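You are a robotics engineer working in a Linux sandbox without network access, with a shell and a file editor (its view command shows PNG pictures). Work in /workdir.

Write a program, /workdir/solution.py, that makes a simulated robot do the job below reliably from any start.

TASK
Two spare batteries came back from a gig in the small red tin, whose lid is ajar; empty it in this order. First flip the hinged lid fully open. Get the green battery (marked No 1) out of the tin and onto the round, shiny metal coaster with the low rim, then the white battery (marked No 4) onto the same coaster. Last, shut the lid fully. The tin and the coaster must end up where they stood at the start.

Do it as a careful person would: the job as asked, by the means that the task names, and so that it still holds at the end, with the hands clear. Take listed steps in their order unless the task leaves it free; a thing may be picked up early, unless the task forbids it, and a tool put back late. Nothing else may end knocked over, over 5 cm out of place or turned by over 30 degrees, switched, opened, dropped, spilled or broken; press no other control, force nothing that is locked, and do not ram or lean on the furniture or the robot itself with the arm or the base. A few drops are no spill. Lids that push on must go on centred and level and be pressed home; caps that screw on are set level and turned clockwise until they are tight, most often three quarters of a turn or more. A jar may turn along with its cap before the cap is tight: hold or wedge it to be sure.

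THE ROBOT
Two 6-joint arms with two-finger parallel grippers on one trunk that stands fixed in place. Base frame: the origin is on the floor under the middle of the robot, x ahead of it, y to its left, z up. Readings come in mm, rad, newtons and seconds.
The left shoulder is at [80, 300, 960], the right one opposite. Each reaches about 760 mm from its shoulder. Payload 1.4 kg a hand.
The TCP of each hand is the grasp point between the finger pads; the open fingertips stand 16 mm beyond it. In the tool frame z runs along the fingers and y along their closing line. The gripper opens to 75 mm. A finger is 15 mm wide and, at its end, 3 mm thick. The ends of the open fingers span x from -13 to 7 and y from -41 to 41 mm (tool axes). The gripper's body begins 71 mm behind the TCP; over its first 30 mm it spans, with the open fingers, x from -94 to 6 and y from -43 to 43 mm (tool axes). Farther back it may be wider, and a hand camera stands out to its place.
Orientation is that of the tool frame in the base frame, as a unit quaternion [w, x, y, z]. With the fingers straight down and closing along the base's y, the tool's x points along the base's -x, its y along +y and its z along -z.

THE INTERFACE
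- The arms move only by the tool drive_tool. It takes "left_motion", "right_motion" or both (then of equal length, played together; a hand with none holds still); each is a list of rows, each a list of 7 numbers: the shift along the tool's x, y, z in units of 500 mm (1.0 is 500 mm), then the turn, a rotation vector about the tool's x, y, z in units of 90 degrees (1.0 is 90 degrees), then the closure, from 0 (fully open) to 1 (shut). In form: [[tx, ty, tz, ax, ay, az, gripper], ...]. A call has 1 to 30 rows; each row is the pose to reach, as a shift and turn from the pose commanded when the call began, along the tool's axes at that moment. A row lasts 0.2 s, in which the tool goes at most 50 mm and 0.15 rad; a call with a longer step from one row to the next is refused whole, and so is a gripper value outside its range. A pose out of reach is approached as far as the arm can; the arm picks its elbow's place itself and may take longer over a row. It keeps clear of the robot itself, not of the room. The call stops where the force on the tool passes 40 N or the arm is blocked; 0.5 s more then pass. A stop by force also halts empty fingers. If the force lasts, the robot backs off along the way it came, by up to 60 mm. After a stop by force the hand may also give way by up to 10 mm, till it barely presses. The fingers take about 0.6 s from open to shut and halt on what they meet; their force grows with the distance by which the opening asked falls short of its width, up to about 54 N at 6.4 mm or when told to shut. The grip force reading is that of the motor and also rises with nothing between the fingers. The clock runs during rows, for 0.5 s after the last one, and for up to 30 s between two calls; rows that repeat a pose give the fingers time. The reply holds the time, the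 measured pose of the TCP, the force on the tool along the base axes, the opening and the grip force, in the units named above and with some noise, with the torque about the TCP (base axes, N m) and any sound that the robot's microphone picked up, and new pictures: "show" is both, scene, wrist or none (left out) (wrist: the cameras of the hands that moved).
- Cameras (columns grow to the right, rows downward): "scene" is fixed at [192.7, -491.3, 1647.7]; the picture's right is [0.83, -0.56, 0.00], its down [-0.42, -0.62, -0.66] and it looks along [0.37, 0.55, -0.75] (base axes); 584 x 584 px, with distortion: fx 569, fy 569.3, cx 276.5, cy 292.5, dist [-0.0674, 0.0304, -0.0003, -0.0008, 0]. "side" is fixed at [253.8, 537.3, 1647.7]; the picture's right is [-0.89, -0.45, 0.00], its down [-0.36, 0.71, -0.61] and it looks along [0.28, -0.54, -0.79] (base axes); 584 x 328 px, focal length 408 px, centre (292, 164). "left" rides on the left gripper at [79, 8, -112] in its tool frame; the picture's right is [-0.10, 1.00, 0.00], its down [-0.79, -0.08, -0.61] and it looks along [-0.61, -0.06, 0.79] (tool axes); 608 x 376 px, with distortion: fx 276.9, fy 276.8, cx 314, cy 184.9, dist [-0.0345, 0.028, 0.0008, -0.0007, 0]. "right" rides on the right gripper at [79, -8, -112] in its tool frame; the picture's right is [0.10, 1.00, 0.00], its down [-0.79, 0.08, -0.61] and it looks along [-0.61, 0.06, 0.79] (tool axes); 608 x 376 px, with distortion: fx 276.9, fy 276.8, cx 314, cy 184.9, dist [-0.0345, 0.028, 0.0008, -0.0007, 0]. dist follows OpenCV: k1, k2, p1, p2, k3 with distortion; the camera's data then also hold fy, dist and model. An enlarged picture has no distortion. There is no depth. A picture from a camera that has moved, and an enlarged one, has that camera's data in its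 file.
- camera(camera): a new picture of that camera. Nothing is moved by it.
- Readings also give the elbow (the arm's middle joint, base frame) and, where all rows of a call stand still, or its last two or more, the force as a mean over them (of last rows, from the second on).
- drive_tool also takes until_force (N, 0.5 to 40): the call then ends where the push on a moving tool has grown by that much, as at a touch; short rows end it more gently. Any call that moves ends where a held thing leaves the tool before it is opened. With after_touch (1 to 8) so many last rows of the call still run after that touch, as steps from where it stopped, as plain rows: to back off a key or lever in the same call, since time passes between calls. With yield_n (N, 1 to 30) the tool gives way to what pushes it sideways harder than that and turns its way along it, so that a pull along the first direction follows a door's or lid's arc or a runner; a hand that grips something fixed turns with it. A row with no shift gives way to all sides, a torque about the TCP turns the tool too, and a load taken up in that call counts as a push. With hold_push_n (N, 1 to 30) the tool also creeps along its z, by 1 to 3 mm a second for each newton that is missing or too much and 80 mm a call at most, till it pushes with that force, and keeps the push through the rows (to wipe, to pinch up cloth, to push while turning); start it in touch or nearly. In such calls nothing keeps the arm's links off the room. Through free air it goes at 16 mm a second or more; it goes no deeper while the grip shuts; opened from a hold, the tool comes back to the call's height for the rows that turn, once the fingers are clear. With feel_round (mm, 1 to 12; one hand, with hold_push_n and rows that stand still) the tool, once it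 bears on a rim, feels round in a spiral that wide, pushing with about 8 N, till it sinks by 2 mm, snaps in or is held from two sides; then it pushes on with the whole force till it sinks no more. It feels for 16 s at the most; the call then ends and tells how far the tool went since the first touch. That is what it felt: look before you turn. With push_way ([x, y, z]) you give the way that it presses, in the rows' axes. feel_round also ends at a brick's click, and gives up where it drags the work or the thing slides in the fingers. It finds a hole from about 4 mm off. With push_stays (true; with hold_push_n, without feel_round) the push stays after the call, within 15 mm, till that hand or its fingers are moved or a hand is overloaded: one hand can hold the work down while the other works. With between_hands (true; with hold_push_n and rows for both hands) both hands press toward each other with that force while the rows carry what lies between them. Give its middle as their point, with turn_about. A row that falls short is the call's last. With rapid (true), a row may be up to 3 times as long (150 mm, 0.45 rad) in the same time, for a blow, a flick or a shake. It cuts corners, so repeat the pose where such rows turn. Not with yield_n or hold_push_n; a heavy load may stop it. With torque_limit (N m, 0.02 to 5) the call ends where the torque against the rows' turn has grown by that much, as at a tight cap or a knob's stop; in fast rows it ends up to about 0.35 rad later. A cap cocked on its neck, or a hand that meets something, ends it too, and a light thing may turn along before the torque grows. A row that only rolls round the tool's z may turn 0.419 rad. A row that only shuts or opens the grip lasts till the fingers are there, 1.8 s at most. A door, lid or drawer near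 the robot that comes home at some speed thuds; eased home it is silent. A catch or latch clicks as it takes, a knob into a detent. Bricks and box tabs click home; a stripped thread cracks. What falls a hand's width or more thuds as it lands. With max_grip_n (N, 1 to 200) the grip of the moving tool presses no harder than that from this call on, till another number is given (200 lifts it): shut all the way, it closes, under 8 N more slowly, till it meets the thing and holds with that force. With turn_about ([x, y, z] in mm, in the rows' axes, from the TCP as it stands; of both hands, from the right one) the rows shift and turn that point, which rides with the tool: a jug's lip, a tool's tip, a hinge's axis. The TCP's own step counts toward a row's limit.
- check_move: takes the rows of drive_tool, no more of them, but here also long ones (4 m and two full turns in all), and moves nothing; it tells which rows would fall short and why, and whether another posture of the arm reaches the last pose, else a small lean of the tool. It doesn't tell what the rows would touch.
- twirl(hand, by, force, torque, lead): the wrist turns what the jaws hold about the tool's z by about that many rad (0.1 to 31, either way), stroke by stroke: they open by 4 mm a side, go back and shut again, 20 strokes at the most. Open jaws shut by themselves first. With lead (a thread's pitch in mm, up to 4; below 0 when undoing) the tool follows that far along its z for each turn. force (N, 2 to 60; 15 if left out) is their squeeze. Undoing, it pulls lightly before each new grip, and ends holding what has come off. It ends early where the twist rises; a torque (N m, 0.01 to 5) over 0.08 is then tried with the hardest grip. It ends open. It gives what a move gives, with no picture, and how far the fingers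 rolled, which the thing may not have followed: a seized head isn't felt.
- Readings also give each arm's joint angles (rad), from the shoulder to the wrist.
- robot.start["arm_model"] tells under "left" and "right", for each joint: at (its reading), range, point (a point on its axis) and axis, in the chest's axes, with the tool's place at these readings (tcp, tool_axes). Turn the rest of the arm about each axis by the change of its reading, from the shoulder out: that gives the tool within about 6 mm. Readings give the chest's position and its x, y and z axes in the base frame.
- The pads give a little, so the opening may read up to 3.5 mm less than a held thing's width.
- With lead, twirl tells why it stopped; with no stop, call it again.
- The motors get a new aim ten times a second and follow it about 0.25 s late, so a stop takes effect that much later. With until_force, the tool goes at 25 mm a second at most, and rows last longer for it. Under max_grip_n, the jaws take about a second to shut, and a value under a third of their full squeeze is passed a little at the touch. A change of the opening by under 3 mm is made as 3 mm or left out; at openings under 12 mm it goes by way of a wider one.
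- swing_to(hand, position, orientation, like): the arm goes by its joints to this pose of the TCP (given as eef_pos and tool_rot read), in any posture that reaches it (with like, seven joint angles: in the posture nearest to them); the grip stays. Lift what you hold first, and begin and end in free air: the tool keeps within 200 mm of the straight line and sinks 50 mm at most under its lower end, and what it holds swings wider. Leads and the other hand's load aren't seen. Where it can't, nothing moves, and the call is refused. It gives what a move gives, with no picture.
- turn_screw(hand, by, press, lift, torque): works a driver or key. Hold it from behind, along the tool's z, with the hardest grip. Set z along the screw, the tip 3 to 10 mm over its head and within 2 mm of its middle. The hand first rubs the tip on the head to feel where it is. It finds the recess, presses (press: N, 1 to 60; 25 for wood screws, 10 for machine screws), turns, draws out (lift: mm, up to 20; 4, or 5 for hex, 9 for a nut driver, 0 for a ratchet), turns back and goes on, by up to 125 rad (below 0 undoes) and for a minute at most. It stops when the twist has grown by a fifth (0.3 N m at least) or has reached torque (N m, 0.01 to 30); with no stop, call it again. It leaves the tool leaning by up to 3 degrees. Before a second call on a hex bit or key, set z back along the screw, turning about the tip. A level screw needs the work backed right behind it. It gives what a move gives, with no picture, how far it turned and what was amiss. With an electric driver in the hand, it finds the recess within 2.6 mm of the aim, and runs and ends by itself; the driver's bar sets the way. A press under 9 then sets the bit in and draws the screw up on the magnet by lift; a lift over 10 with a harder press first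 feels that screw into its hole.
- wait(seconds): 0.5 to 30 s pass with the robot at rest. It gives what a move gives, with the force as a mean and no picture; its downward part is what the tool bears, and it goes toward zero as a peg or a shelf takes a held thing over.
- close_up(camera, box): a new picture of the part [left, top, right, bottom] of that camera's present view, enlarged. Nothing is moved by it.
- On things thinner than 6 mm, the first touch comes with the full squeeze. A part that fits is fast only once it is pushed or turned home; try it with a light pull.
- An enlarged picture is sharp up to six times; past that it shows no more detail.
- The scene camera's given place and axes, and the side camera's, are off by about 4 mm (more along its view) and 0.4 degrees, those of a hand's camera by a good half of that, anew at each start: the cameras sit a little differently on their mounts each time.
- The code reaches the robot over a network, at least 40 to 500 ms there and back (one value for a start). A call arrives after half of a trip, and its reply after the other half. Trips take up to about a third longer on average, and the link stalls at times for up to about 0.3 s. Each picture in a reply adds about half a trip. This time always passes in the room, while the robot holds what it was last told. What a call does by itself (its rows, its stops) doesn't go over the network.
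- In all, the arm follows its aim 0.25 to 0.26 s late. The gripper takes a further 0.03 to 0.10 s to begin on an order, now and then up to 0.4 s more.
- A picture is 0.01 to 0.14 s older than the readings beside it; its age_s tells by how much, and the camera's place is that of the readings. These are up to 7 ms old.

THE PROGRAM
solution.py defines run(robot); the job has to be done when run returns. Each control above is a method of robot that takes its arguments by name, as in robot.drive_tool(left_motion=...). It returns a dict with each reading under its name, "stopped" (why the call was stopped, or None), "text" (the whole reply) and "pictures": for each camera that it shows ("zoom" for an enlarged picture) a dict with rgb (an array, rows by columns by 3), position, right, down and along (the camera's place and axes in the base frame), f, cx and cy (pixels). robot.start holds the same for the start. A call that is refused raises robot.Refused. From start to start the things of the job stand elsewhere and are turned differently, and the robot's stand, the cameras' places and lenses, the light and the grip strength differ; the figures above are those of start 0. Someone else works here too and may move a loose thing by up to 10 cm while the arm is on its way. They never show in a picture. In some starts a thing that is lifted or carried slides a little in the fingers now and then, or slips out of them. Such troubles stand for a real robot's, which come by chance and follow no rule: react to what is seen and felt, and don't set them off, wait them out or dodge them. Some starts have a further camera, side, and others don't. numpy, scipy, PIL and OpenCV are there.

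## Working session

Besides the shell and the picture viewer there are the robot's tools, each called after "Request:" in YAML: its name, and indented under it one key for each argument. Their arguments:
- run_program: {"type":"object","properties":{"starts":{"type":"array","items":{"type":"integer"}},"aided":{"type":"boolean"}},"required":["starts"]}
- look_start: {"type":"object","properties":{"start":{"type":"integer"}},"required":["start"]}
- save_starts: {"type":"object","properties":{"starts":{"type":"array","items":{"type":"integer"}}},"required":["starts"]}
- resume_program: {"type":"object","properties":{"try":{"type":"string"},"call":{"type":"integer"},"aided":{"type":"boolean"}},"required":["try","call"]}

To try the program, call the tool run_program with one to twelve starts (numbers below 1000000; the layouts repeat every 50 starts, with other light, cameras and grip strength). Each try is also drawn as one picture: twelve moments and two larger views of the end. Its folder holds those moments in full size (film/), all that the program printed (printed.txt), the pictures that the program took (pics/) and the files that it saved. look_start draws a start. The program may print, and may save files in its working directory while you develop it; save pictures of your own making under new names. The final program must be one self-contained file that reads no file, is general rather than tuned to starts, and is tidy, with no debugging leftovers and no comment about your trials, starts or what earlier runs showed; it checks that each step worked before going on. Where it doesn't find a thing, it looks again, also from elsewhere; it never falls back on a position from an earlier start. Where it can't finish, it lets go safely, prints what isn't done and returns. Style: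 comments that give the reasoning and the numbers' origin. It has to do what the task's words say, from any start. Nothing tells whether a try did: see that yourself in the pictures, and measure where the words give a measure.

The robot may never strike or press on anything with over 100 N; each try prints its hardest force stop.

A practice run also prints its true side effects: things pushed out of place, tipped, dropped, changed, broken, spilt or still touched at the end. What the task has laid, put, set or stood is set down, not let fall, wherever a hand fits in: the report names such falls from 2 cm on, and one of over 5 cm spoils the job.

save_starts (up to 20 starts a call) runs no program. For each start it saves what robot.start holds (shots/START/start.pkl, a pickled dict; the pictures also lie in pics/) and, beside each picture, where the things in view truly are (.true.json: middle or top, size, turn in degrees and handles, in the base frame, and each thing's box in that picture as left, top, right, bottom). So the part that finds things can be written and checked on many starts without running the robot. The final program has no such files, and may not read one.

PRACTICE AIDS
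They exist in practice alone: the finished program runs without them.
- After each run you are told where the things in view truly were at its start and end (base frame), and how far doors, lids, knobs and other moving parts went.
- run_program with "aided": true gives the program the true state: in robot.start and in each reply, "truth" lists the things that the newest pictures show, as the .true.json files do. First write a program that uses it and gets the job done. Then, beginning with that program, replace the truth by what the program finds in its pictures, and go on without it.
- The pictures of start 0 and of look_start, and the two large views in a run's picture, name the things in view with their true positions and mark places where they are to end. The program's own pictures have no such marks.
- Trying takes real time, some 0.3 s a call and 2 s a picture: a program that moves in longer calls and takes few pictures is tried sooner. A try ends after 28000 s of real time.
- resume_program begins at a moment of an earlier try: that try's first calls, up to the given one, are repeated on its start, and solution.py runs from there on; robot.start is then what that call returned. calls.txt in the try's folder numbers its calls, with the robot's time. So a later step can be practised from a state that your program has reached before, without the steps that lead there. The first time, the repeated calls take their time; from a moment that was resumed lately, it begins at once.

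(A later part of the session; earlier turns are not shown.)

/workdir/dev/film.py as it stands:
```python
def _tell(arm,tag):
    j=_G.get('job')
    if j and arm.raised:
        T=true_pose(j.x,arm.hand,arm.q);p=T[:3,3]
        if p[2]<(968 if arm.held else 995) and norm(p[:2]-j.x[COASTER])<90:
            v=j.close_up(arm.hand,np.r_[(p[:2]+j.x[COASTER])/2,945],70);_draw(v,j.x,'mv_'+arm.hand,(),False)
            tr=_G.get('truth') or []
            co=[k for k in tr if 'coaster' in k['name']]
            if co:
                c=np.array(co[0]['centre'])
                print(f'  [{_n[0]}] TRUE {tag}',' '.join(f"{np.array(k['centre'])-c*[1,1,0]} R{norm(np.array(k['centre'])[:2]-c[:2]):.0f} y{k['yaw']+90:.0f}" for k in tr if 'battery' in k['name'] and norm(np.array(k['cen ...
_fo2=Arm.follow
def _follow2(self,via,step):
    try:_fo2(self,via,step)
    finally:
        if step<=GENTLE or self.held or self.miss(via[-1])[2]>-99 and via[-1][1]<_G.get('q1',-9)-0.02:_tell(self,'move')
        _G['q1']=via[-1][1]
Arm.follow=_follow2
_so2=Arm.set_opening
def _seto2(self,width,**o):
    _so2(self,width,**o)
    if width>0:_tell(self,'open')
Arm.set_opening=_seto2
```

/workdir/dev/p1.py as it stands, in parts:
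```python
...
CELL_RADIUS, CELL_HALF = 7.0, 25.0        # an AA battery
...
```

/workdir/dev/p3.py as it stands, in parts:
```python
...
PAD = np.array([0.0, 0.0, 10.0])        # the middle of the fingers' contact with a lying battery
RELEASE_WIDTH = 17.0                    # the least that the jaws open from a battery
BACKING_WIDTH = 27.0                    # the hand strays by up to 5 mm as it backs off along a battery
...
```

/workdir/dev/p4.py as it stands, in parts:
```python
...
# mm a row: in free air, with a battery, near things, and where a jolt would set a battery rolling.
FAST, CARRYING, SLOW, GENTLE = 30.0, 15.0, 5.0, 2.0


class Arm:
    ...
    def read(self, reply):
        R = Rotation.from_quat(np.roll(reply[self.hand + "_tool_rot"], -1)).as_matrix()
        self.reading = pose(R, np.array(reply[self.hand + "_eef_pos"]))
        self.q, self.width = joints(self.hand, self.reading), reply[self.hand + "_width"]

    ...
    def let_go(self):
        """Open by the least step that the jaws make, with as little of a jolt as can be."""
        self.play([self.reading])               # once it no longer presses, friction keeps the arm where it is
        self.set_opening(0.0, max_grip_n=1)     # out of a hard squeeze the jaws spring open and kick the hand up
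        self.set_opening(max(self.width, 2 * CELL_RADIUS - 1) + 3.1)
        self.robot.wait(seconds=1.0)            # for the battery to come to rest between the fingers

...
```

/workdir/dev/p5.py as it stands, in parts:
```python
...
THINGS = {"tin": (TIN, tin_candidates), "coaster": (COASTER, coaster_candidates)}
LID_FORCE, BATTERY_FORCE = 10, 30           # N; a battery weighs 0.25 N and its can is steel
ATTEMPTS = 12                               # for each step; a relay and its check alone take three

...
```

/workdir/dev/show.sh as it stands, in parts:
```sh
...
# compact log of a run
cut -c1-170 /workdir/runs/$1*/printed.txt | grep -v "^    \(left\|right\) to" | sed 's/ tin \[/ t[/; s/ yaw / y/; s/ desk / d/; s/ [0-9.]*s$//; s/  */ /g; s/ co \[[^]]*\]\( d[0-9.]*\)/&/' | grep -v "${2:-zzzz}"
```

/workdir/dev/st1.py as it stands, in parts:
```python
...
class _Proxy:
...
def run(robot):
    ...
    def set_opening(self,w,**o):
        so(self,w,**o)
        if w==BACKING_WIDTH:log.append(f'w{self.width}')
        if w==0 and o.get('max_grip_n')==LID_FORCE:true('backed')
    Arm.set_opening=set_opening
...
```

Request:
run_program:
  starts: [75,90]
  aided: true

```text
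start 75: the program ran to its end; ended at 676 s after 365 calls; force stops 0; side effects: none; picture: runs/031_start75/film.png
truly, at the start (base frame, mm): pick tin lid middle [571.0, 51.0, 971.0], turned to 29.6 degrees (shut 0.0, open 115.0); rechargeable battery middle [558.0, 60.0, 942.0], turned -90.0 degrees; metal coaster middle [711.0, -79.0, 937.0], turned -25.0 degrees; rechargeable battery middle [583.0, 40.0, 942.0], turned -90.0 degrees; clear key middle [570.0, 319.0, 946.0], slid to -0.0 (shut 0.0, open 2.0); keypad full stop key middle [570.0, 338.0, 946.0], slid to -0.0 (shut 0.0, open 2.0); keypad zero key middle [570.0, 366.0, 946.0], slid to -0.0 (shut 0.0, open 2.0); right arrow key middle [570.0, 399.0, 946.0], slid to -0.0 (shut 0.0, open 2.0); keypad enter key middle [590.0, 319.0, 947.0], slid to -0.0 (shut 0.0, open 2.0); keypad three key middle [590.0, 338.0, 947.0], slid to -0.0 (shut 0.0, open 2.0); down arrow key middle [570.0, 418.0, 946.0], slid to -0.0 (shut 0.0, open 2.0); keypad two key middle [590.0, 356.0, 947.0], slid to -0.0 (shut 0.0, open 2.0); keypad one key middle [590.0, 375.0, 947.0], slid to -0.0 (shut 0.0, open 2.0); left arrow key middle [570.0, 436.0, 946.0], slid to -0.0 (shut 0.0, open 2.0); keypad equals key middle [611.0, 319.0, 948.0], slid to -0.0 (shut 0.0, open 2.0); keypad six key middle [611.0, 338.0, 948.0], slid to -0.0 (shut 0.0, open 2.0)
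truly, at the end (base frame, mm): pick tin lid middle [600.0, 86.0, 986.0], turned to 115.0 degrees (shut 0.0, open 115.0); rechargeable battery middle [697.0, -71.0, 948.0], turned 108.0 degrees; metal coaster middle [712.0, -80.0, 937.0], turned -24.0 degrees; rechargeable battery middle [583.0, 39.0, 942.0], turned -90.0 degrees; desk mat middle [632.0, 63.0, 932.0], turned -90.0 degrees; pick tin middle [570.0, 50.0, 943.0], turned -40.0 degrees; desk middle [823.0, 34.0, 889.0], slid to 0.1 (shut 0.0, open 170.0); speaker key middle [854.0, -188.0, 973.0], slid to -0.0 (shut 0.0, open 2.0); small speaker middle [878.0, -190.0, 965.0], turned -94.0 degrees; earbud case middle [836.0, -244.0, 1058.0], turned -90.0 degrees; clear key middle [570.0, 319.0, 946.0], slid to -0.0 (shut 0.0, open 2.0); tablet middle [839.0, 59.0, 1091.0], turned -90.0 degrees; keypad full stop key middle [570.0, 338.0, 946.0], slid to -0.0 (shut 0.0, open 2.0); mouse pad middle [635.0, -351.0, 934.0], turned -90.0 degrees; keypad zero key middle [570.0, 366.0, 946.0], slid to -0.0 (shut 0.0, open 2.0); earbud case lid middle [838.0, -238.0, 1098.0], turned to -0.0 degrees (shut 0.0, open 95.0)
truly, parts that move: pick tin lid turns from 0 (shut) to 115 (open) degrees: 29.6 at the start, 29.6 to 115 on the way, 115 at the end; clear key slides from 0 (shut) to 2 (open) mm: -0 at the start, -0 to -0 on the way, -0 at the end; keypad full stop key slides from 0 (shut) to 2 (open) mm: -0 at the start, -0 to -0 on the way, -0 at the end; keypad zero key slides from 0 (shut) to 2 (open) mm: -0 at the start, -0 to -0 on the way, -0 at the end; right arrow key slides from 0 (shut) to 2 (open) mm: -0 at the start, -0 to -0 on the way, -0 at the end; keypad enter key slides from 0 (shut) to 2 (open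) mm: -0 at the start, -0 to -0 on the way, -0 at the end; keypad three key slides from 0 (shut) to 2 (open) mm: -0 at the start, -0 to -0 on the way, -0 at the end; down arrow key slides from 0 (shut) to 2 (open) mm: -0 at the start, -0 to -0 on the way, -0 at the end
45 held -28,2 y19 | jump [ 0.2 -0.4  1.1] w14.7 | free -28,1 y19 | w26.6 | backed -28,1 y19 | end -13,6 y15
40 held -30,2 y20 | jump [ 0.  -0.1  0.3] w14.7 | free -30,2 y19 | w27.0 | backed -30,2 y19 | end -14,7 y17
50 held -32,1 y17 | jump [ 0.3 -0.6  0.9] w17.8 | free -31,0 y18 | w26.7 | backed -31,0 y18 | end -13,5 y13
35 held -29,2 y17 | jump [ 0.2 -0.8 -0.9] w16.6 | free -28,2 y18 | w26.7 | backed -28,2 y18 | end -14,7 y16
there is no way to take the green battery
45 
there is no way to take the green battery
40 
there is no way to take the green battery
50 
there is no way to take the green battery
35 
45 held -29,4 z949 y19 | jump [ 0.4 -0.7  0.2] w14.6 | free -28,4 y19 | w26.6 | backed -28,4 y19 | end -16,8 y19
40 held -27,4 y19 | jump [ 0.1 -0.6  1.1] w14.7 | free -27,3 y18 | w26.6 | backed -27,3 y18 | end -15,7 y17
50 held -32,2 y19 | jump [ 0.3 -0.8  0.6] w17.8 | free -32,1 y19 | w26.6 | backed -32,1 y19 | end -15,6 y15
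35 held -30,4 y19 | jump [ 0.2  0.4 -0.3] w14.7 | free -30,4 y18 | w26.7 | backed -30,4 y18 | end -15,9 y18

start 90: the program ran to its end; ended at 667 s after 369 calls; force stops 0; side effects: none; picture: runs/031_start90/film.png
truly, at the start (base frame, mm): pick tin lid middle [571.0, 51.0, 971.0], turned to 29.6 degrees (shut 0.0, open 115.0); rechargeable battery middle [558.0, 60.0, 942.0], turned -90.0 degrees; metal coaster middle [703.0, -99.0, 937.0], turned -65.0 degrees; rechargeable battery middle [583.0, 40.0, 942.0], turned -90.0 degrees; clear key middle [570.0, 319.0, 946.0], slid to -0.0 (shut 0.0, open 2.0); keypad full stop key middle [570.0, 338.0, 946.0], slid to -0.0 (shut 0.0, open 2.0); keypad zero key middle [570.0, 366.0, 946.0], slid to -0.0 (shut 0.0, open 2.0); right arrow key middle [570.0, 399.0, 946.0], slid to -0.0 (shut 0.0, open 2.0); keypad enter key middle [590.0, 319.0, 947.0], slid to -0.0 (shut 0.0, open 2.0); keypad three key middle [590.0, 338.0, 947.0], slid to -0.0 (shut 0.0, open 2.0); down arrow key middle [570.0, 418.0, 946.0], slid to -0.0 (shut 0.0, open 2.0); keypad two key middle [590.0, 356.0, 947.0], slid to -0.0 (shut 0.0, open 2.0); keypad one key middle [590.0, 375.0, 947.0], slid to -0.0 (shut 0.0, open 2.0); left arrow key middle [570.0, 436.0, 946.0], slid to -0.0 (shut 0.0, open 2.0); keypad equals key middle [611.0, 319.0, 948.0], slid to -0.0 (shut 0.0, open 2.0); keypad six key middle [611.0, 338.0, 948.0], slid to -0.0 (shut 0.0, open 2.0)
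truly, at the end (base frame, mm): pick tin lid middle [600.0, 86.0, 986.0], turned to 115.0 degrees (shut 0.0, open 115.0); rechargeable battery middle [689.0, -89.0, 948.0], turned -74.0 degrees; metal coaster middle [703.0, -99.0, 937.0], turned -65.0 degrees; rechargeable battery middle [583.0, 38.0, 942.0], turned -89.0 degrees; desk mat middle [632.0, 63.0, 932.0], turned -90.0 degrees; pick tin middle [570.0, 50.0, 943.0], turned -40.0 degrees; speaker key middle [854.0, -188.0, 973.0], slid to -0.0 (shut 0.0, open 2.0); desk middle [823.0, 34.0, 889.0], slid to 0.1 (shut 0.0, open 170.0); mouse pad middle [635.0, -351.0, 934.0], turned -90.0 degrees; small speaker middle [878.0, -190.0, 965.0], turned -94.0 degrees; earbud case middle [836.0, -244.0, 1058.0], turned -90.0 degrees; clear key middle [570.0, 319.0, 946.0], slid to -0.0 (shut 0.0, open 2.0); keypad full stop key middle [570.0, 338.0, 946.0], slid to -0.0 (shut 0.0, open 2.0); earbud case lid middle [838.0, -238.0, 1098.0], turned to -0.0 degrees (shut 0.0, open 95.0); keypad zero key middle [570.0, 366.0, 946.0], slid to -0.0 (shut 0.0, open 2.0); tablet middle [839.0, 59.0, 1091.0], turned -90.0 degrees
truly, parts that move: pick tin lid turns from 0 (shut) to 115 (open) degrees: 29.6 at the start, 29.6 to 115 on the way, 115 at the end; clear key slides from 0 (shut) to 2 (open) mm: -0 at the start, -0 to -0 on the way, -0 at the end; keypad full stop key slides from 0 (shut) to 2 (open) mm: -0 at the start, -0 to -0 on the way, -0 at the end; keypad zero key slides from 0 (shut) to 2 (open) mm: -0 at the start, -0 to -0 on the way, -0 at the end; right arrow key slides from 0 (shut) to 2 (open) mm: -0 at the start, -0 to -0 on the way, -0 at the end; keypad enter key slides from 0 (shut) to 2 (open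) mm: -0 at the start, -0 to -0 on the way, -0 at the end; keypad three key slides from 0 (shut) to 2 (open) mm: -0 at the start, -0 to -0 on the way, -0 at the end; down arrow key slides from 0 (shut) to 2 (open) mm: -0 at the start, -0 to -0 on the way, -0 at the end
45 held -28,4 z949 y18 | jump [ 0.1 -1.1  0.3] w16.7 | free -29,4 y17 | w26.7 | backed -29,4 y17 | end -14,8 y16
40 held -28,5 z950 y15 | jump [-0.5 -0.8  0.5] w16.7 | free -29,5 y17 | w26.7 | backed -29,6 y17 | end -15,10 y16
50 held -34,3 y16 | jump [ 0.1 -0.6  1.1] w16.7 | free -34,4 y17 | w26.7 | backed -34,4 y17 | end -14,9 y16
35 held -30,4 y16 | jump [ 0.4 -0.3  0.5] w16.7 | free -30,4 y16 | w26.7 | backed -30,4 y16 | end -14,8 y15
there is no way to take the green battery
45 
there is no way to take the green battery
40 
there is no way to take the green battery
50 
there is no way to take the green battery
35 
45 held -28,6 y18 | jump [ 0.4 -0.7  0.8] w16.7 | free -28,6 y18 | w26.7 | backed -28,6 y18 | end -14,10 y17
40 held -30,4 y17 | jump [ 0.3 -0.8  0.9] w16.7 | free -30,4 y16 | w26.7 | backed -30,4 y16 | end -14,9 y17
50 held -34,3 y16 | jump [ 0.4 -0.2  1.1] w16.7 | free -34,4 y17 | w26.7 | backed -34,4 y17 | end -14,9 y16
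35 held -30,5 y17 | jump [-0.9  0.5 -0.2] w16.7 | free -29,5 y17 | w26.7 | backed -29,5 y17 | end -14,10 y16
```

```bash
cd /workdir/dev; python3 - <<'EOF'
s=open('p4.py').read()
s=s.replace('''        self.set_opening(max(self.width, 2 * CELL_RADIUS - 1) + 3.1)
''','''        self.set_opening(RELEASE_WIDTH)
        if self.width < RELEASE_WIDTH - 2:
            self.set_opening(RELEASE_WIDTH + 2, max_grip_n=LID_FORCE)
''')
s=s.replace('"""Open by the least step that the jaws make, with as little of a jolt as can be."""','"""Free the battery with as little of a jolt as can be."""')
s=s.replace('''FAST, CARRYING, SLOW, GENTLE = 30.0, 15.0, 5.0, 2.0
''','''FAST, CARRYING, SLOW, GENTLE = 30.0, 15.0, 5.0, 2.0
LIGHT_GRIP, FIRM_GRIP = 10, 30              # N; a battery weighs 0.25 N and its can is steel
''').replace('LID_FORCE','LIGHT_GRIP')
open('p4.py','w').write(s)
s=open('p5.py').read()
s=s.replace('''LID_FORCE, BATTERY_FORCE = 10, 30           # N; a battery weighs 0.25 N and its can is steel
''','').replace('LID_FORCE','LIGHT_GRIP').replace('BATTERY_FORCE','FIRM_GRIP')
open('p5.py','w').write(s)
s=open('p3.py').read()
s=s.replace("RELEASE_WIDTH = 17.0                    # the least that the jaws open from a battery","RELEASE_WIDTH = 17.8                    # narrow, but the jaws may leave out a change of under 3 mm")
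open('p3.py','w').write(s)
EOF
sed -i 's/LID_FORCE/LIGHT_GRIP/' st1.py
timeout 550 python3 t_carry.py 0 1 2 3 7 10 12 21 23 26 35 44 46 48 49 13 40 41 | sed 's/ [0-9.]*s / /; s/ [0-9.]*s$//'; ./mk.sh dbg.py film.py
```

```text
0 [734 -16] | l43/-8 p8 →r50/21 p5 r6.7 tw -31 sl 0 fall 0.0 R 31>20 || l43/0 p3 →r43/21 p3 r8.9 tw -35 sl -3 fall 0.7 R 30>19
1 [777 -55] | l43/0 p8 →r50/21 p5 r11.6 tw -45 sl 0 fall 0.0 R 33>21 || l43/0 p3 →r43/21 p3 r12.1 tw -45 sl -3 fall 0.4 R 32>23
2 [760  -3] | l43/-8 p8 →r50/21 p5 r11.8 tw -45 sl 0 fall 0.0 R 33>21 || l43/0 p3 →r50/21 p5 r10.6 tw -40 sl -0 fall 0.0 R 32>23
3 [745 -70] | l50/-8 p11 →r50/21 p5 r6.1 tw -26 sl 0 fall 0.0 R 31>20 || r50/-8 p8 →r43/21 p3 r9.1 tw -26 sl -6 fall 1.3 R 30>19
7 [737 -31] | l43/-8 p8 →r50/21 p5 r6.5 tw -31 sl 0 fall 0.0 R 31>20 || l43/0 p3 →r43/21 p3 r8.6 tw -35 sl -3 fall 0.7 R 30>19
10 [ 775 -147] | r50/-8 p13 →r50/21 p5 r6.7 tw -31 sl 0 fall 0.0 R 31>20 || r50/-8 p8 →r43/21 p3 r8.8 tw -35 sl -3 fall 0.7 R 30>19
12 [752  -3] | l43/-8 p8 →r50/21 p5 r10.6 tw -35 sl -3 fall 1.3 R 32>20 || l43/0 p3 →r50/21 p5 r8.9 tw -40 sl -0 fall 0.0 R 30>20
21 [ 780 -126] | r50/-8 p13 →r50/21 p5 r8.2 tw -35 sl 0 fall 0.5 R 31>20 || r50/-8 p8 →r43/21 p3 r9.8 tw -40 sl -3 fall 0.7 R 30>19
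23 [ 779 -122] | r50/-8 p13 →r50/21 p5 r8.2 tw -35 sl 0 fall 0.5 R 31>20 || r50/-8 p8 →r43/21 p3 r9.8 tw -40 sl -3 fall 0.7 R 30>19
26 [ 780 -130] | r50/-8 p13 →r50/21 p5 r8.0 tw -35 sl 0 fall 0.5 R 31>20 || r50/-8 p8 →r43/21 p3 r9.7 tw -40 sl -3 fall 0.7 R 30>19
35 [764  -7] | l43/0 p8 →r50/21 p5 r12.1 tw -45 sl 0 fall 0.0 R 33>21 || l43/0 p3 →r50/21 p5 r10.8 tw -40 sl -0 fall 0.0 R 32>23
44 [734 -53] | l35/0 p6 →r43/21 p3 r8.0 tw -26 sl -6 fall 1.2 R 32>20 || l35/0 p2 →r43/21 p3 r7.7 tw -35 sl -0 fall 0.0 R 30>20
46 [760 -11] | l43/0 p8 →r50/21 p5 r11.6 tw -45 sl 0 fall 0.0 R 33>21 || l43/0 p3 →r50/21 p5 r10.3 tw -40 sl -0 fall 0.0 R 32>23
48 [767   9] | l43/-8 p8 →r50/21 p5 r14.8 tw -50 sl -0 fall 0.0 R 33>21 || l43/0 p3 →r43/21 p3 r13.9 tw -45 sl -6 fall 1.3 R 31>22
49 [733 -85] | l50/-8 p11 →r43/21 p3 r6.8 tw -26 sl -3 fall 0.4 R 31>20 || r50/-8 p8 r9.5 tw -20 sl -6 fall 2.7 R 22
13 [703  39] | l35/0 p6 →l50/21 p5 r4.4 tw -12 sl -0 fall 0.3 R 29>18 || l35/0 p2 →l50/21 p5 r7.3 tw 0 sl 0 fall 0.0 R 30>20
40 [703 -99] | l43/-8 p8 →r43/15 p2 r3.3 tw 0 sl -6 fall 2.2 R 17 || r50/-8 p6 r5.4 tw -12 sl -3 fall 1.9 R 20
41 [680  24] | l35/0 p6 →l50/15 p4 r1.5 tw 0 sl 0 fall 0.0 R 17 || l50/-8 p4 r7.2 tw -12 sl -3 fall 1.9 R 22
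built
```

```bash
cd /workdir/dev; cat p2.py
```

```text
# ------------------------------------------------------------------------------- vision

class View:
    """A picture without distortion, and its camera's pose as a function of the state."""

    def __init__(self, camera, picture, place):
        self.camera, self.place = camera, place
        self.f, self.centre = picture["f"], np.array([picture["cx"], picture["cy"]])
        rgb = np.ascontiguousarray(picture["rgb"])
        if "dist" in picture:
            ideal = np.array([[self.f, 0, self.centre[0]], [0, self.f, self.centre[1]], [0, 0, 1]])
            real = ideal.copy()
            real[1, 1] = picture["fy"]
            rgb = cv2.undistort(rgb, real, np.array(picture["dist"], float), None, ideal)
        self.rgb = cv2.GaussianBlur(rgb.astype(np.float32), (0, 0), 0.8)
        self.free = np.zeros(rgb.shape[:2], np.uint8)      # 1 where the picture can be used
        self.free[3:-3, 3:-3] = 1

    def pixels(self, local):
        return self.centre + self.f * local[..., :2] / np.maximum(local[..., 2:], 1.0)

    def project(self, x, points):
        return self.pixels(carry(inv(self.place(x)), points))

    def rays(self, x, uv):
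        """The camera's place and the directions through the pixels, in the base frame."""
        C = self.place(x)
        return C[:3, 3], np.concatenate([(uv - self.centre) / self.f, np.ones_like(uv[..., :1])], -1) @ C[:3, :3].T

    def scale(self, x, point):
        """Pixels to the mm at a point."""
        return self.f / max(carry(inv(self.place(x)), point[None])[0, 2], 50.0)

    def usable(self, uv):
        return sample(self.free, uv) > 0

    def without(self, bodies):
        """The view less what some convex bodies (corners in the camera's frame) cover, and 2 mm around them."""
        view = copy.copy(self)
        view.free = self.free.copy()
        for body in bodies:
            outline = cv2.convexHull(np.clip(self.pixels(body), -1e4, 1e4).astype(np.int32))
            cv2.fillConvexPoly(view.free, outline, 0)
            cv2.polylines(view.free, [outline], True, 0, 1 + int(4 * self.f / max(body[:, 2].max(), 100)))
        return view


def sample(image, uv):
    """The image at any array of pixel places; zero outside it."""
    flat = uv.reshape(-1, 2).astype(np.float32)
    rows = np.pad(flat, ((0, -len(flat) % 256 + 256), (0, 0))).reshape(-1, 256, 2)
    values = cv2.remap(image, rows, None, cv2.INTER_LINEAR).reshape(-1, *image.shape[2:])
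    return values[:len(flat)].reshape(uv.shape[:-1] + image.shape[2:])


def redness(rgb):
    """0 to 1 whatever the brightness. R - 2G + B is near zero for grey and for orange wood."""
    return np.tanh(np.maximum(rgb @ np.float32([1, -2, 1]), 0) / (rgb.sum(-1) + 15) / 0.2)


def gradients(rgb):
    """Relative change of each colour along the columns and the rows."""
    log = np.log(rgb + 20)
    return cv2.Sobel(log, -1, 1, 0) / 8, cv2.Sobel(log, -1, 0, 1) / 8


def calibrate_mount(hand, views):
    """The camera's true place on the hand, from where the open fingers show in its pictures.

    The mount is off by some 2 mm, which is most of the play in the grasp. The fingers stay
    put while the background changes, so their edges add up over the pictures.
    """
    # The straight parts of a finger's outline (ends in the tool frame, number of points).
    edges = [((6.5, 40.4, 14), (6.5, 44.7, -10), 14), ((6.5, 46.7, -16), (6.5, 59.6, -46), 14),
             ((-8.5, 37.8, 14), (-50, 39.8, -35), 16), ((5.8, 38.3, 16), (5.8, 40.7, 16), 3)]
    mount = camera_mount(hand)
    lines = [carry(inv(mount), np.linspace(a, b, n) * [1, side, 1]) for a, b, n in edges for side in (-1, 1)]
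    slopes = [gradients(view.rgb) for view in views]
    best = np.zeros(3)
    for step in (0.6, 0.15):
        across = np.arange(-10, 11) * step
        shifts = best + np.stack(grid(across, across, np.arange(-4, 5) * 3 * step), 1)
        score = 0
        for (view, (du, dv)), points in itertools.product(zip(views, slopes), lines):
            tu, tv = unit(view.pixels(points[-1]) - view.pixels(points[0])).astype(np.float32)
            score += sample(np.sqrt(norm(du * tv - dv * tu)), view.pixels(points - shifts[:, None])).sum(1)
        best = shifts[score.argmax()]
    return mount @ pose(np.eye(3), best)


def top_view(view, x, height, step=2.0):
    """The picture laid flat on a level plane over the part of the desk that is in reach."""
    xs, ys = np.arange(300, 960, step), np.arange(-450, 450, step)
    places = np.stack(grid(xs, ys, [x[DESK] + height]), 1).reshape(len(xs), len(ys), 3)
    uv = view.project(x, places)
    return sample(view.rgb, uv), view.usable(uv), places


def peaks(score, places, count, apart):
    """The best places of a score map as (score, x and y), at least `apart` mm from each other."""
    score, found = score.copy(), []
    for _ in range(count):
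        best = np.unravel_index(score.argmax(), score.shape)
        found.append((float(score[best]), places[best][:2]))
        score[norm(places - places[best]) < apart] = -np.inf
    return found


def tin_candidates(view, x):
    """Red patches of the tin's size with a surround that is not red (unlike the floor)."""
    rgb, seen, places = top_view(view, x, 20.0)
    red = redness(rgb) * seen
    # The surround is the band from 70 to 100 mm out.
    surround = (cv2.blur(red, (100, 100)) - 0.49 * cv2.blur(red, (70, 70))) / 0.51
    score = cv2.GaussianBlur(red, (0, 0), 12) - 1.5 * surround
    return [peak for peak in peaks(score, places, 3, 80) if peak[0] > 0.12]


def coaster_candidates(view, x):
    """Places with an edge all around them at the coaster's radius."""
    rgb, seen, places = top_view(view, x, COASTER_TOP)
    du, dv = gradients(rgb)
    seen = cv2.erode(seen.astype(np.uint8), np.ones((3, 3)))
    score = np.zeros(seen.shape, np.float32)
    for out_x, out_y, _ in circle(1.0, 0, 32).astype(np.float32):
        across, along = norm(dv * out_x + du * out_y), norm(du * out_x - dv * out_y)
        edge = cv2.dilate(np.tanh(np.maximum(across - 2 * along, 0) / 0.1) * seen, np.ones((2, 2)))
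        reach = (COASTER_RADIUS - 1) / 2.0
        score += cv2.warpAffine(edge, np.float32([[1, 0, -reach * out_y], [0, 1, -reach * out_x]]), edge.shape[::-1])
    return [peak for peak in peaks(score / 32, places, 3, 40) if peak[0] > 0.3]


def hits_box(frame, box, origin, directions):
    """Whether each ray passes through a box that stands in the given frame."""
    back = inv(frame)
    start, ways = back[:3, :3] @ origin + back[:3, 3], directions @ back[:3, :3].T + 1e-12
    near, far = (box[0] - start) / ways, (box[1] - start) / ways
    return np.minimum(near, far).max(-1) < np.maximum(near, far).min(-1)


def tin_parts(x):
    tin = tin_frame(x)
    return [(tin, TIN_BOX)] + [(tin @ lid_frame(x[LID]), box) for box in LID_BOXES]


def shows_tin(view, x, uv):
    return np.any([hits_box(*part, *view.rays(x, uv)) for part in tin_parts(x)], axis=0)


def find_edges(view, uv, normals, reach, strength):
    """For each point the strongest edge within reach px along its normal, and how strong."""
    steps = np.arange(-reach - 1, reach + 1.1, 0.5)
    across = uv[:, None] + steps[:, None] * normals[:, None]
    tangents = normals[:, None, ::-1] * [1, -1]
    score = strength(sum(sample(view.rgb, across + k * tangents) for k in (-2, 0, 2)) / 3)
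    steps, rows = steps[1:-1], np.arange(len(uv))
    best = np.clip((score * np.exp(-0.5 * (steps / (0.8 * reach))**2)).argmax(1), 1, len(steps) - 2)
    before, peak, after = (score[rows, best + k] for k in (-1, 0, 1))
    between = np.clip(0.5 * (before - after) / np.minimum(before - 2 * peak + after, -1e-6), -1, 1)
    return uv + (steps[best] + 0.5 * between)[:, None] * normals, peak


def fit_outline(view, prior, x, active, outline, stages):
    """Pull a model's outline onto the picture's edges, searching less widely at each stage.

    outline(x) gives a function for the visible points' pixels and their outward normals.
    Returns the new estimate and its quality: the share of the points that lie on a clear edge.
    """
    for reach, strength in stages:
        pixels, normals = outline(x)
        if len(normals) < 25:
            return prior, 0.0
        found, peak = find_edges(view, pixels(x), normals, reach, strength)

        def misfit(state):
            return ((pixels(state) - found) * normals).sum(1)

        # Points of one edge share their error, so each counts as 2 px though it is sharper.
        fitted = prior.updated(misfit, x, active, 2.0, np.minimum(peak, 1), reach)
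        x = fitted.x
    return fitted, float(np.mean((np.abs(misfit(x)) < 1.3) & (peak > 0.3)))


def colour_step(profile):
    return norm(profile[:, :-2] - profile[:, 2:]) / 8


def end_of_red(profile):
    """For a wide search: the tin's light and dark faces are equally red, so only its outline counts."""
    red = redness(profile)
    return np.maximum(7.5 * (red[:, :-2] - red[:, 2:]) + 0.05 * colour_step(profile), 0)


def drop_in_red(profile):
    """For the last pixels: linear in the colours, so blur doesn't shift it. Glare has its colour step."""
    return np.maximum((profile[:, :-2] - profile[:, 2:]) @ [1, -2, 1], 0) / 8 + 0.15 * colour_step(profile)


TIN_EDGES = [box_edges(box, 3.0) for box in (TIN_BOX, *LID_BOXES)]
TIN_MIDDLE = np.array([[0.0, 0, 25]])


def tin_outline(view, x):
    """The points on the tin's edges that have tin on one side and background on the other."""
    def pixels(state, slide=0.0):
        return view.project(state, np.vstack([carry(frame, points + slide * ways) for (frame, _), (points, ways)
                                              in zip(tin_parts(state), TIN_EDGES)]))

    uv = pixels(x)
    normals = unit(pixels(x, 0.5) - uv)[:, ::-1] * [1, -1]
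    mm = view.scale(x, tin_frame(x)[:3, 3])
    ahead, behind = (shows_tin(view, x, uv + k * mm * normals) for k in (0.05, -0.05))
    normals[ahead] *= -1
    keep = (ahead != behind) & ~shows_tin(view, x, uv + 1.3 * mm * normals) & view.usable(uv)
    return (lambda state: pixels(state)[keep]), normals[keep]


def fit_tin(view, prior, yaws, lids):
    """Fit the tin, trying these yaws and lid angles first. Returns the estimate and its quality."""
    mm = view.scale(prior.x, tin_frame(prior.x)[:3, 3])
    shrink = max(1, round(1.2 * mm))
    # Glare can turn much of the lid white, so what is far brighter than the mat counts a little too.
    glare = 0.55 * np.clip(2 * view.rgb[..., 0] / (np.median(view.rgb[..., 0]) + 5) - 3, 0, 1)
    red = ((np.maximum(redness(view.rgb), glare) - 0.4) * view.free)[::shrink, ::shrink].astype(np.float32)
    slack = round(45 * mm / shrink)          # 45 mm covers the arm's worst error at this range
    starts = []
    for yaw, lid in zip(*grid(yaws, lids)):
        guess = prior.with_values([YAW, LID], [yaw, lid])
        shape = np.zeros(red.shape, np.float32)
        for frame, box in tin_parts(guess.x):
            uv = np.clip(view.project(guess.x, carry(frame, corners(*box))) / shrink, -1e4, 1e4)
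            cv2.fillConvexPoly(shape, cv2.convexHull(np.round(uv).astype(np.int32)), 1.0)
        _, score, _, at = cv2.minMaxLoc(cv2.matchTemplate(np.pad(red, slack), shape, cv2.TM_CCORR))
        starts.append((score, guess, (np.array(at) - slack) * shrink))

    def middle(state):
        return view.project(state, carry(tin_frame(state), TIN_MIDDLE))[0]

    active = [*ERRORS[view.camera], *TIN, YAW, LID, DESK]
    stages = [(max(3.0, k * mm), strength) for strength, reaches in
              ((end_of_red, (6, 6, 4, 3)), (drop_in_red, (3.5, 3.5, 2, 0, 0))) for k in reaches]
    best = prior, 0.0
    for _, guess, shift in sorted(starts, key=lambda s: -s[0])[:5]:
        goal = middle(guess.x) + shift
        start = guess.updated(lambda state: middle(state) - goal, guess.x, active, mm)
        fit = fit_outline(view, guess, start.x, active, lambda x: tin_outline(view, x), stages)
        best = max(best, fit, key=lambda f: f[1])
        if best[1] > 0.93:
            break
    return best


def coaster_outline(view, x):
    """The visible points of the rim's upper outer edge."""
    def pixels(state, radius=COASTER_RADIUS):
        return view.project(state, coaster_centre(state) + circle(radius, COASTER_TOP, 90))

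    uv = pixels(x)
    normals = unit(np.roll(uv, -1, 0) - np.roll(uv, 1, 0))[:, ::-1] * [1, -1]
    normals *= np.sign((normals * (uv - uv.mean(0))).sum(1))[:, None]
    keep = view.usable(uv) & ~shows_tin(view, x, uv)
    return (lambda state: pixels(state)[keep]), normals[keep]


def fit_coaster(view, prior):
    """Fit the coaster's rim near where it is expected. Returns the estimate and its quality."""
    x, active = prior.x, [*ERRORS[view.camera], *COASTER, DESK]
    mm = view.scale(x, coaster_centre(x))
    rim = circle(COASTER_RADIUS, COASTER_TOP, 60)

    def pixels(state):
        return view.project(state, coaster_centre(state) + rim).ravel()

    # Slide the rim over the picture in the three ways that it is least sure of, by up to 4 sigma or 45 mm.
    expected, J = linearised(pixels, x, active)
    variances, ways = np.linalg.eigh(J @ prior.P @ J.T / len(rim))
    reaches = np.minimum(4 * np.sqrt(variances[-3:]) / mm + [0, 5, 5], [3, 45, 45]) // 1.5
    slides = np.stack(grid(*(1.5 * mm * np.arange(-n, n + 1) for n in reaches)), 1) @ ways[:, -3:].T
    uv = (expected + slides * np.sqrt(len(rim))).reshape(len(slides), -1, 2)
    normals = unit(np.roll(uv, -1, 1) - np.roll(uv, 1, 1))[..., ::-1] * [1, -1]
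    du, dv = (sample(g, uv) for g in gradients(cv2.GaussianBlur(view.rgb, (0, 0), 0.3 * mm)))
    across = norm(du * normals[..., :1] + dv * normals[..., 1:]) * mm
    best = prior, 0.0
    stages = [(max(3.0, k * mm), colour_step) for k in (3, 2.5, 2, 1.5, 1, 1)]
    # The rim's inner edge and its foot are ellipses too, so the runners-up get a try.
    for k in np.argsort(-(np.tanh(across / 0.3) * view.usable(uv)).sum(1))[:4]:
        start = prior.updated(lambda state: pixels(state) - uv[k].ravel(), x, active, 3 * mm)
        fit = fit_outline(view, prior, start.x, active, lambda state: coaster_outline(view, state), stages)
        best = max(best, fit, key=lambda f: f[1])
        if best[1] > 0.93:
            break
    return best


def greenness(rgb):
    """0 to 1. The sleeve's G - R is a quarter of its brightness, that of grey things a few percent."""
    return np.clip((rgb[..., 1] - rgb[..., 0]) / (rgb.sum(-1) + 15) / 0.08 - 0.6, 0, 1)


def greyness(rgb):
    """0 to 1: no colour beyond a camera's cast. White is told from grey by its dark cap."""
    return np.clip(2.2 - np.ptp(rgb, axis=-1) / (rgb.max(-1) + 10) / 0.18, 0, 1)


PAINT = {"green": greenness, "white": greyness}
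LEAST_SCORE = {"green": 0.42, "white": 0.6}         # the bright coaster itself can score 0.5 as white
SLEEVE_END = 16.2           # from the battery's middle; beyond it is the dark cap of the plus pole


def hidden_by_tin(view, x):
    """The pixels that show the tin's outside or its lid rather than what lies in it."""
    height, width = view.free.shape
    uv = np.stack(grid(np.arange(0.5, width, 2), np.arange(0.5, height, 2)), 1)
    rays = view.rays(x, uv)
    body, *lid = (hits_box(*part, *rays) for part in tin_parts(x))
    mouth = np.array([[-43.5, -28.5, TIN_BOX[1, 2] - 0.1], [43.5, 28.5, TIN_BOX[1, 2]]])
    hidden = np.any(lid, 0) | body & ~hits_box(tin_frame(x), mouth, *rays)
    return cv2.resize(hidden.reshape(-1, (height + 1) // 2).T.astype(np.uint8), (width, height))


def battery_scores(view, x, layers, guesses, reach):
    """How well a battery at each guess (x, y, yaw) explains the picture, from 0 to 1.

    It needs its colour on the sleeve, an edge down both sides and at both ends, and a step to
    dark where the cap begins. Edges are taken between points `reach` mm to either side of them.
    """
    centres = np.column_stack([guesses[:, :2], floor_under(x, guesses) + CELL_RADIUS])
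    axes, sight = turn(2, guesses[:, 2])[:, :, 0], unit(view.place(x)[:3, 3] - centres)
    across = unit(np.cross(axes, sight))
    frames = pose(np.stack([axes, across, np.cross(across, axes)], 2), centres)     # z faces the camera

    def look(along, sideways, depth=None):
        """The layers at points on the battery's near side, or else at a given z."""
        along, sideways = grid(along, sideways)
        z = np.sqrt(np.maximum(CELL_RADIUS**2 - sideways**2, 0)) if depth is None else depth[:, None]
        points = carry(frames, np.stack([along, sideways, 0 * along], 1)) + z[..., None] * frames[:, None, :3, 2]
        values = sample(layers, view.project(x, points))
        return values[..., :3], values[..., 3], values[..., 4], values[..., 5]

    def mean(values, seen, unseen=0.5):
        # What can't be seen counts with a fifth of the weight.
        return (values * seen + 0.2 * unseen * (1 - seen)).sum(1) / (0.2 + 0.8 * seen).sum(1)

    def edge(inner, outer, unseen=0.5):
        step = norm(inner[0] - outer[0])
        return mean(0.8 * np.tanh(step / 0.35) + 0.2 * np.tanh(step / 1.5), inner[3] * outer[3], unseen)

    sleeve, band = np.linspace(3 - CELL_HALF, SLEEVE_END - 3, 7), [-3.5, 0, 3.5]
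    _, paint, _, seen = look(sleeve, [-4.5, 0, 4.5])
    colour = mean(paint, seen) * np.minimum(seen.mean(1) / 0.5, 1)
    sides = [edge(*(look(sleeve, [side * (CELL_RADIUS + k * reach)]) for k in (-1, 1))) for side in (-1, 1)]
    (bright, _, _, a), (dark, _, _, b) = (look([SLEEVE_END + k * reach], band) for k in (-1, 1))
    _, _, tint, c = look([SLEEVE_END + 3], band)
    cap = mean(np.tanh(np.maximum((bright - dark)[..., 1], 0) / 0.6) * (1 - 0.8 * tint * c), a * b)
    # Where an end faces the camera, the outline is the far side of that face.
    rim = CELL_RADIUS * np.sign((axes * sight).sum(1))
    ends = [edge(*(look([end * (CELL_HALF + k * reach)], [-1, 1], -end * rim) for k in (-1, 1))) for end in (-1, 1)]
    # A shaded face looks much like the cap. A guess that mixes them up leaves the true cap beyond its bare end.
    beyond = [look([-CELL_HALF - 3, -CELL_HALF - 5], [sideways], rim) for sideways in (-10, 0, 10)]
    left_over = np.minimum(edge(*beyond[:2], 0), edge(*beyond[1:], 0))
    inside = in_tin(x, carry(frames, corners([-CELL_HALF, -6, 0], [CELL_HALF, 6, 0])))
    through_wall = inside.any(1) & ~inside.all(1)
    shape = 0.24 * np.minimum(*sides) + 0.14 * sum(sides) + 0.3 * cap + 0.1 * sum(ends) - 0.2 * left_over
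    return colour * shape - 0.15 * through_wall


def find_battery(view, x, colour, around, radius, last_axis=None):
    """The best battery of a colour lying within the radius of a point, and its score."""
    mm = view.scale(x, around)
    seen = view.free * (1 - hidden_by_tin(view, x))
    tint = redness(view.rgb)**6 + greenness(view.rgb)       # the cap is grey, but mirrors some of the tin's red
    layers = np.dstack([np.log(view.rgb + 20), PAINT[colour](view.rgb), tint, seen]).astype(np.float32)

    def scores(guesses, reach):
        parts = np.array_split(guesses, len(guesses) // 4000 + 1)
        score = np.concatenate([battery_scores(view, x, layers, part, reach) for part in parts])
        # On the dark mat the cap hardly shows; then it is taken to point the way it did before.
        return score if last_axis is None else score + 0.03 * (turn(2, guesses[:, 2])[:, :, 0] @ last_axis - 1)

    # Only places with the right colour and some contrast nearby are worth trying at every yaw.
    places = around[:2] + np.stack(grid(*[np.arange(-radius, radius + 1, 2.5)] * 2), 1)
    uv = view.project(x, np.column_stack([places, floor_under(x, places) + CELL_RADIUS]))
    green = cv2.GaussianBlur(layers[..., 1], (0, 0), mm)
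    contrast = cv2.morphologyEx(green, cv2.MORPH_GRADIENT, np.ones([int(20 * mm)] * 2, np.uint8))
    places = places[(sample(cv2.GaussianBlur(layers[..., 3] * seen, (0, 0), 2 * mm), uv) > 0.5) & (sample(contrast, uv) > 0.2)]
    if not len(places):
        return None, 0.0
    k, yaw = grid(np.arange(len(places)), deg(np.arange(0, 360, 12)))
    guesses = np.column_stack([places[k], yaw])
    best = None, 0.0
    for guess in guesses[np.argsort(-scores(guesses, 2.5))[:12]]:
        for step, reach in ((1.0, 1.8), (0.4, 1.0)):
            near = guess + np.stack(grid(*[np.arange(-3, 4) * step] * 2, np.arange(-3, 4) * step * deg(2.5)), 1)
            score = scores(near, reach)
            guess = near[score.argmax()]
        centre = np.r_[guess[:2], floor_under(x, guess) + CELL_RADIUS]
        best = max(best, (Battery(centre, turn(2, guess[2])[:, 0]), float(score.max())), key=lambda found: found[1])
    return best
```

```bash
cd /workdir/dev; ls; wc -l p1.py p2.py p3.py p4.py p5.py; cat mk.sh; cat res.sh; ls ../runs | tail -20
```

```text
base.py
cal1.pkl
cal1.py
cal2.py
cal3.py
dbg.py
e1.py
e2.py
e3.py
e4.py
e5.py
e6.py
e7.py
e8.py
e9.py
film.py
fing.pkl
fing.py
grid.py
lib1.py
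mk.sh
mkres.py
off.py
old
p1.py
p2.py
p3.py
p4.py
p5.py
r1.py
r2.py
reach.py
res.sh
show.sh
st1.py
t_b.py
t_b2.py
t_b3.py
t_c.py
t_carry.py
t_find.py
t_fr.py
t_kin.py
t_pert.py
t_plan.py
t_r.py
t_r2.py
t_t.py
t_tv.py
t_v.py
tile.py
trk.py
  381 p1.py
  399 p2.py
  343 p3.py
  108 p4.py
  421 p5.py
 1652 total
#!/bin/bash
cd /workdir/dev; cat p1.py p2.py p3.py p4.py p5.py "$@" > ../solution.py; python3 -m py_compile ../solution.py && echo built; rm -rf ../__pycache__
#!/bin/bash
# summary of runs
for d in /workdir/runs/$1*; do echo "== $(basename $d)"; cut -c1-150 $d/printed.txt | grep "^LAY\|^PICK\|Trying\|Stopped\|Not done\|TEXT\|NO PLAN\|Trace\|Error" | sed 's/  */ /g' | grep -v "heard: thud"; done
021_start0
021_start1
021_start13
021_start14
021_start3
021_start31
022_start1
023_start1
024_start1
025_start101
025_start110
025_start135
025_start148
026_start110
027_start110
028_start110
029_start110
030_start101
031_start75
031_start90
```

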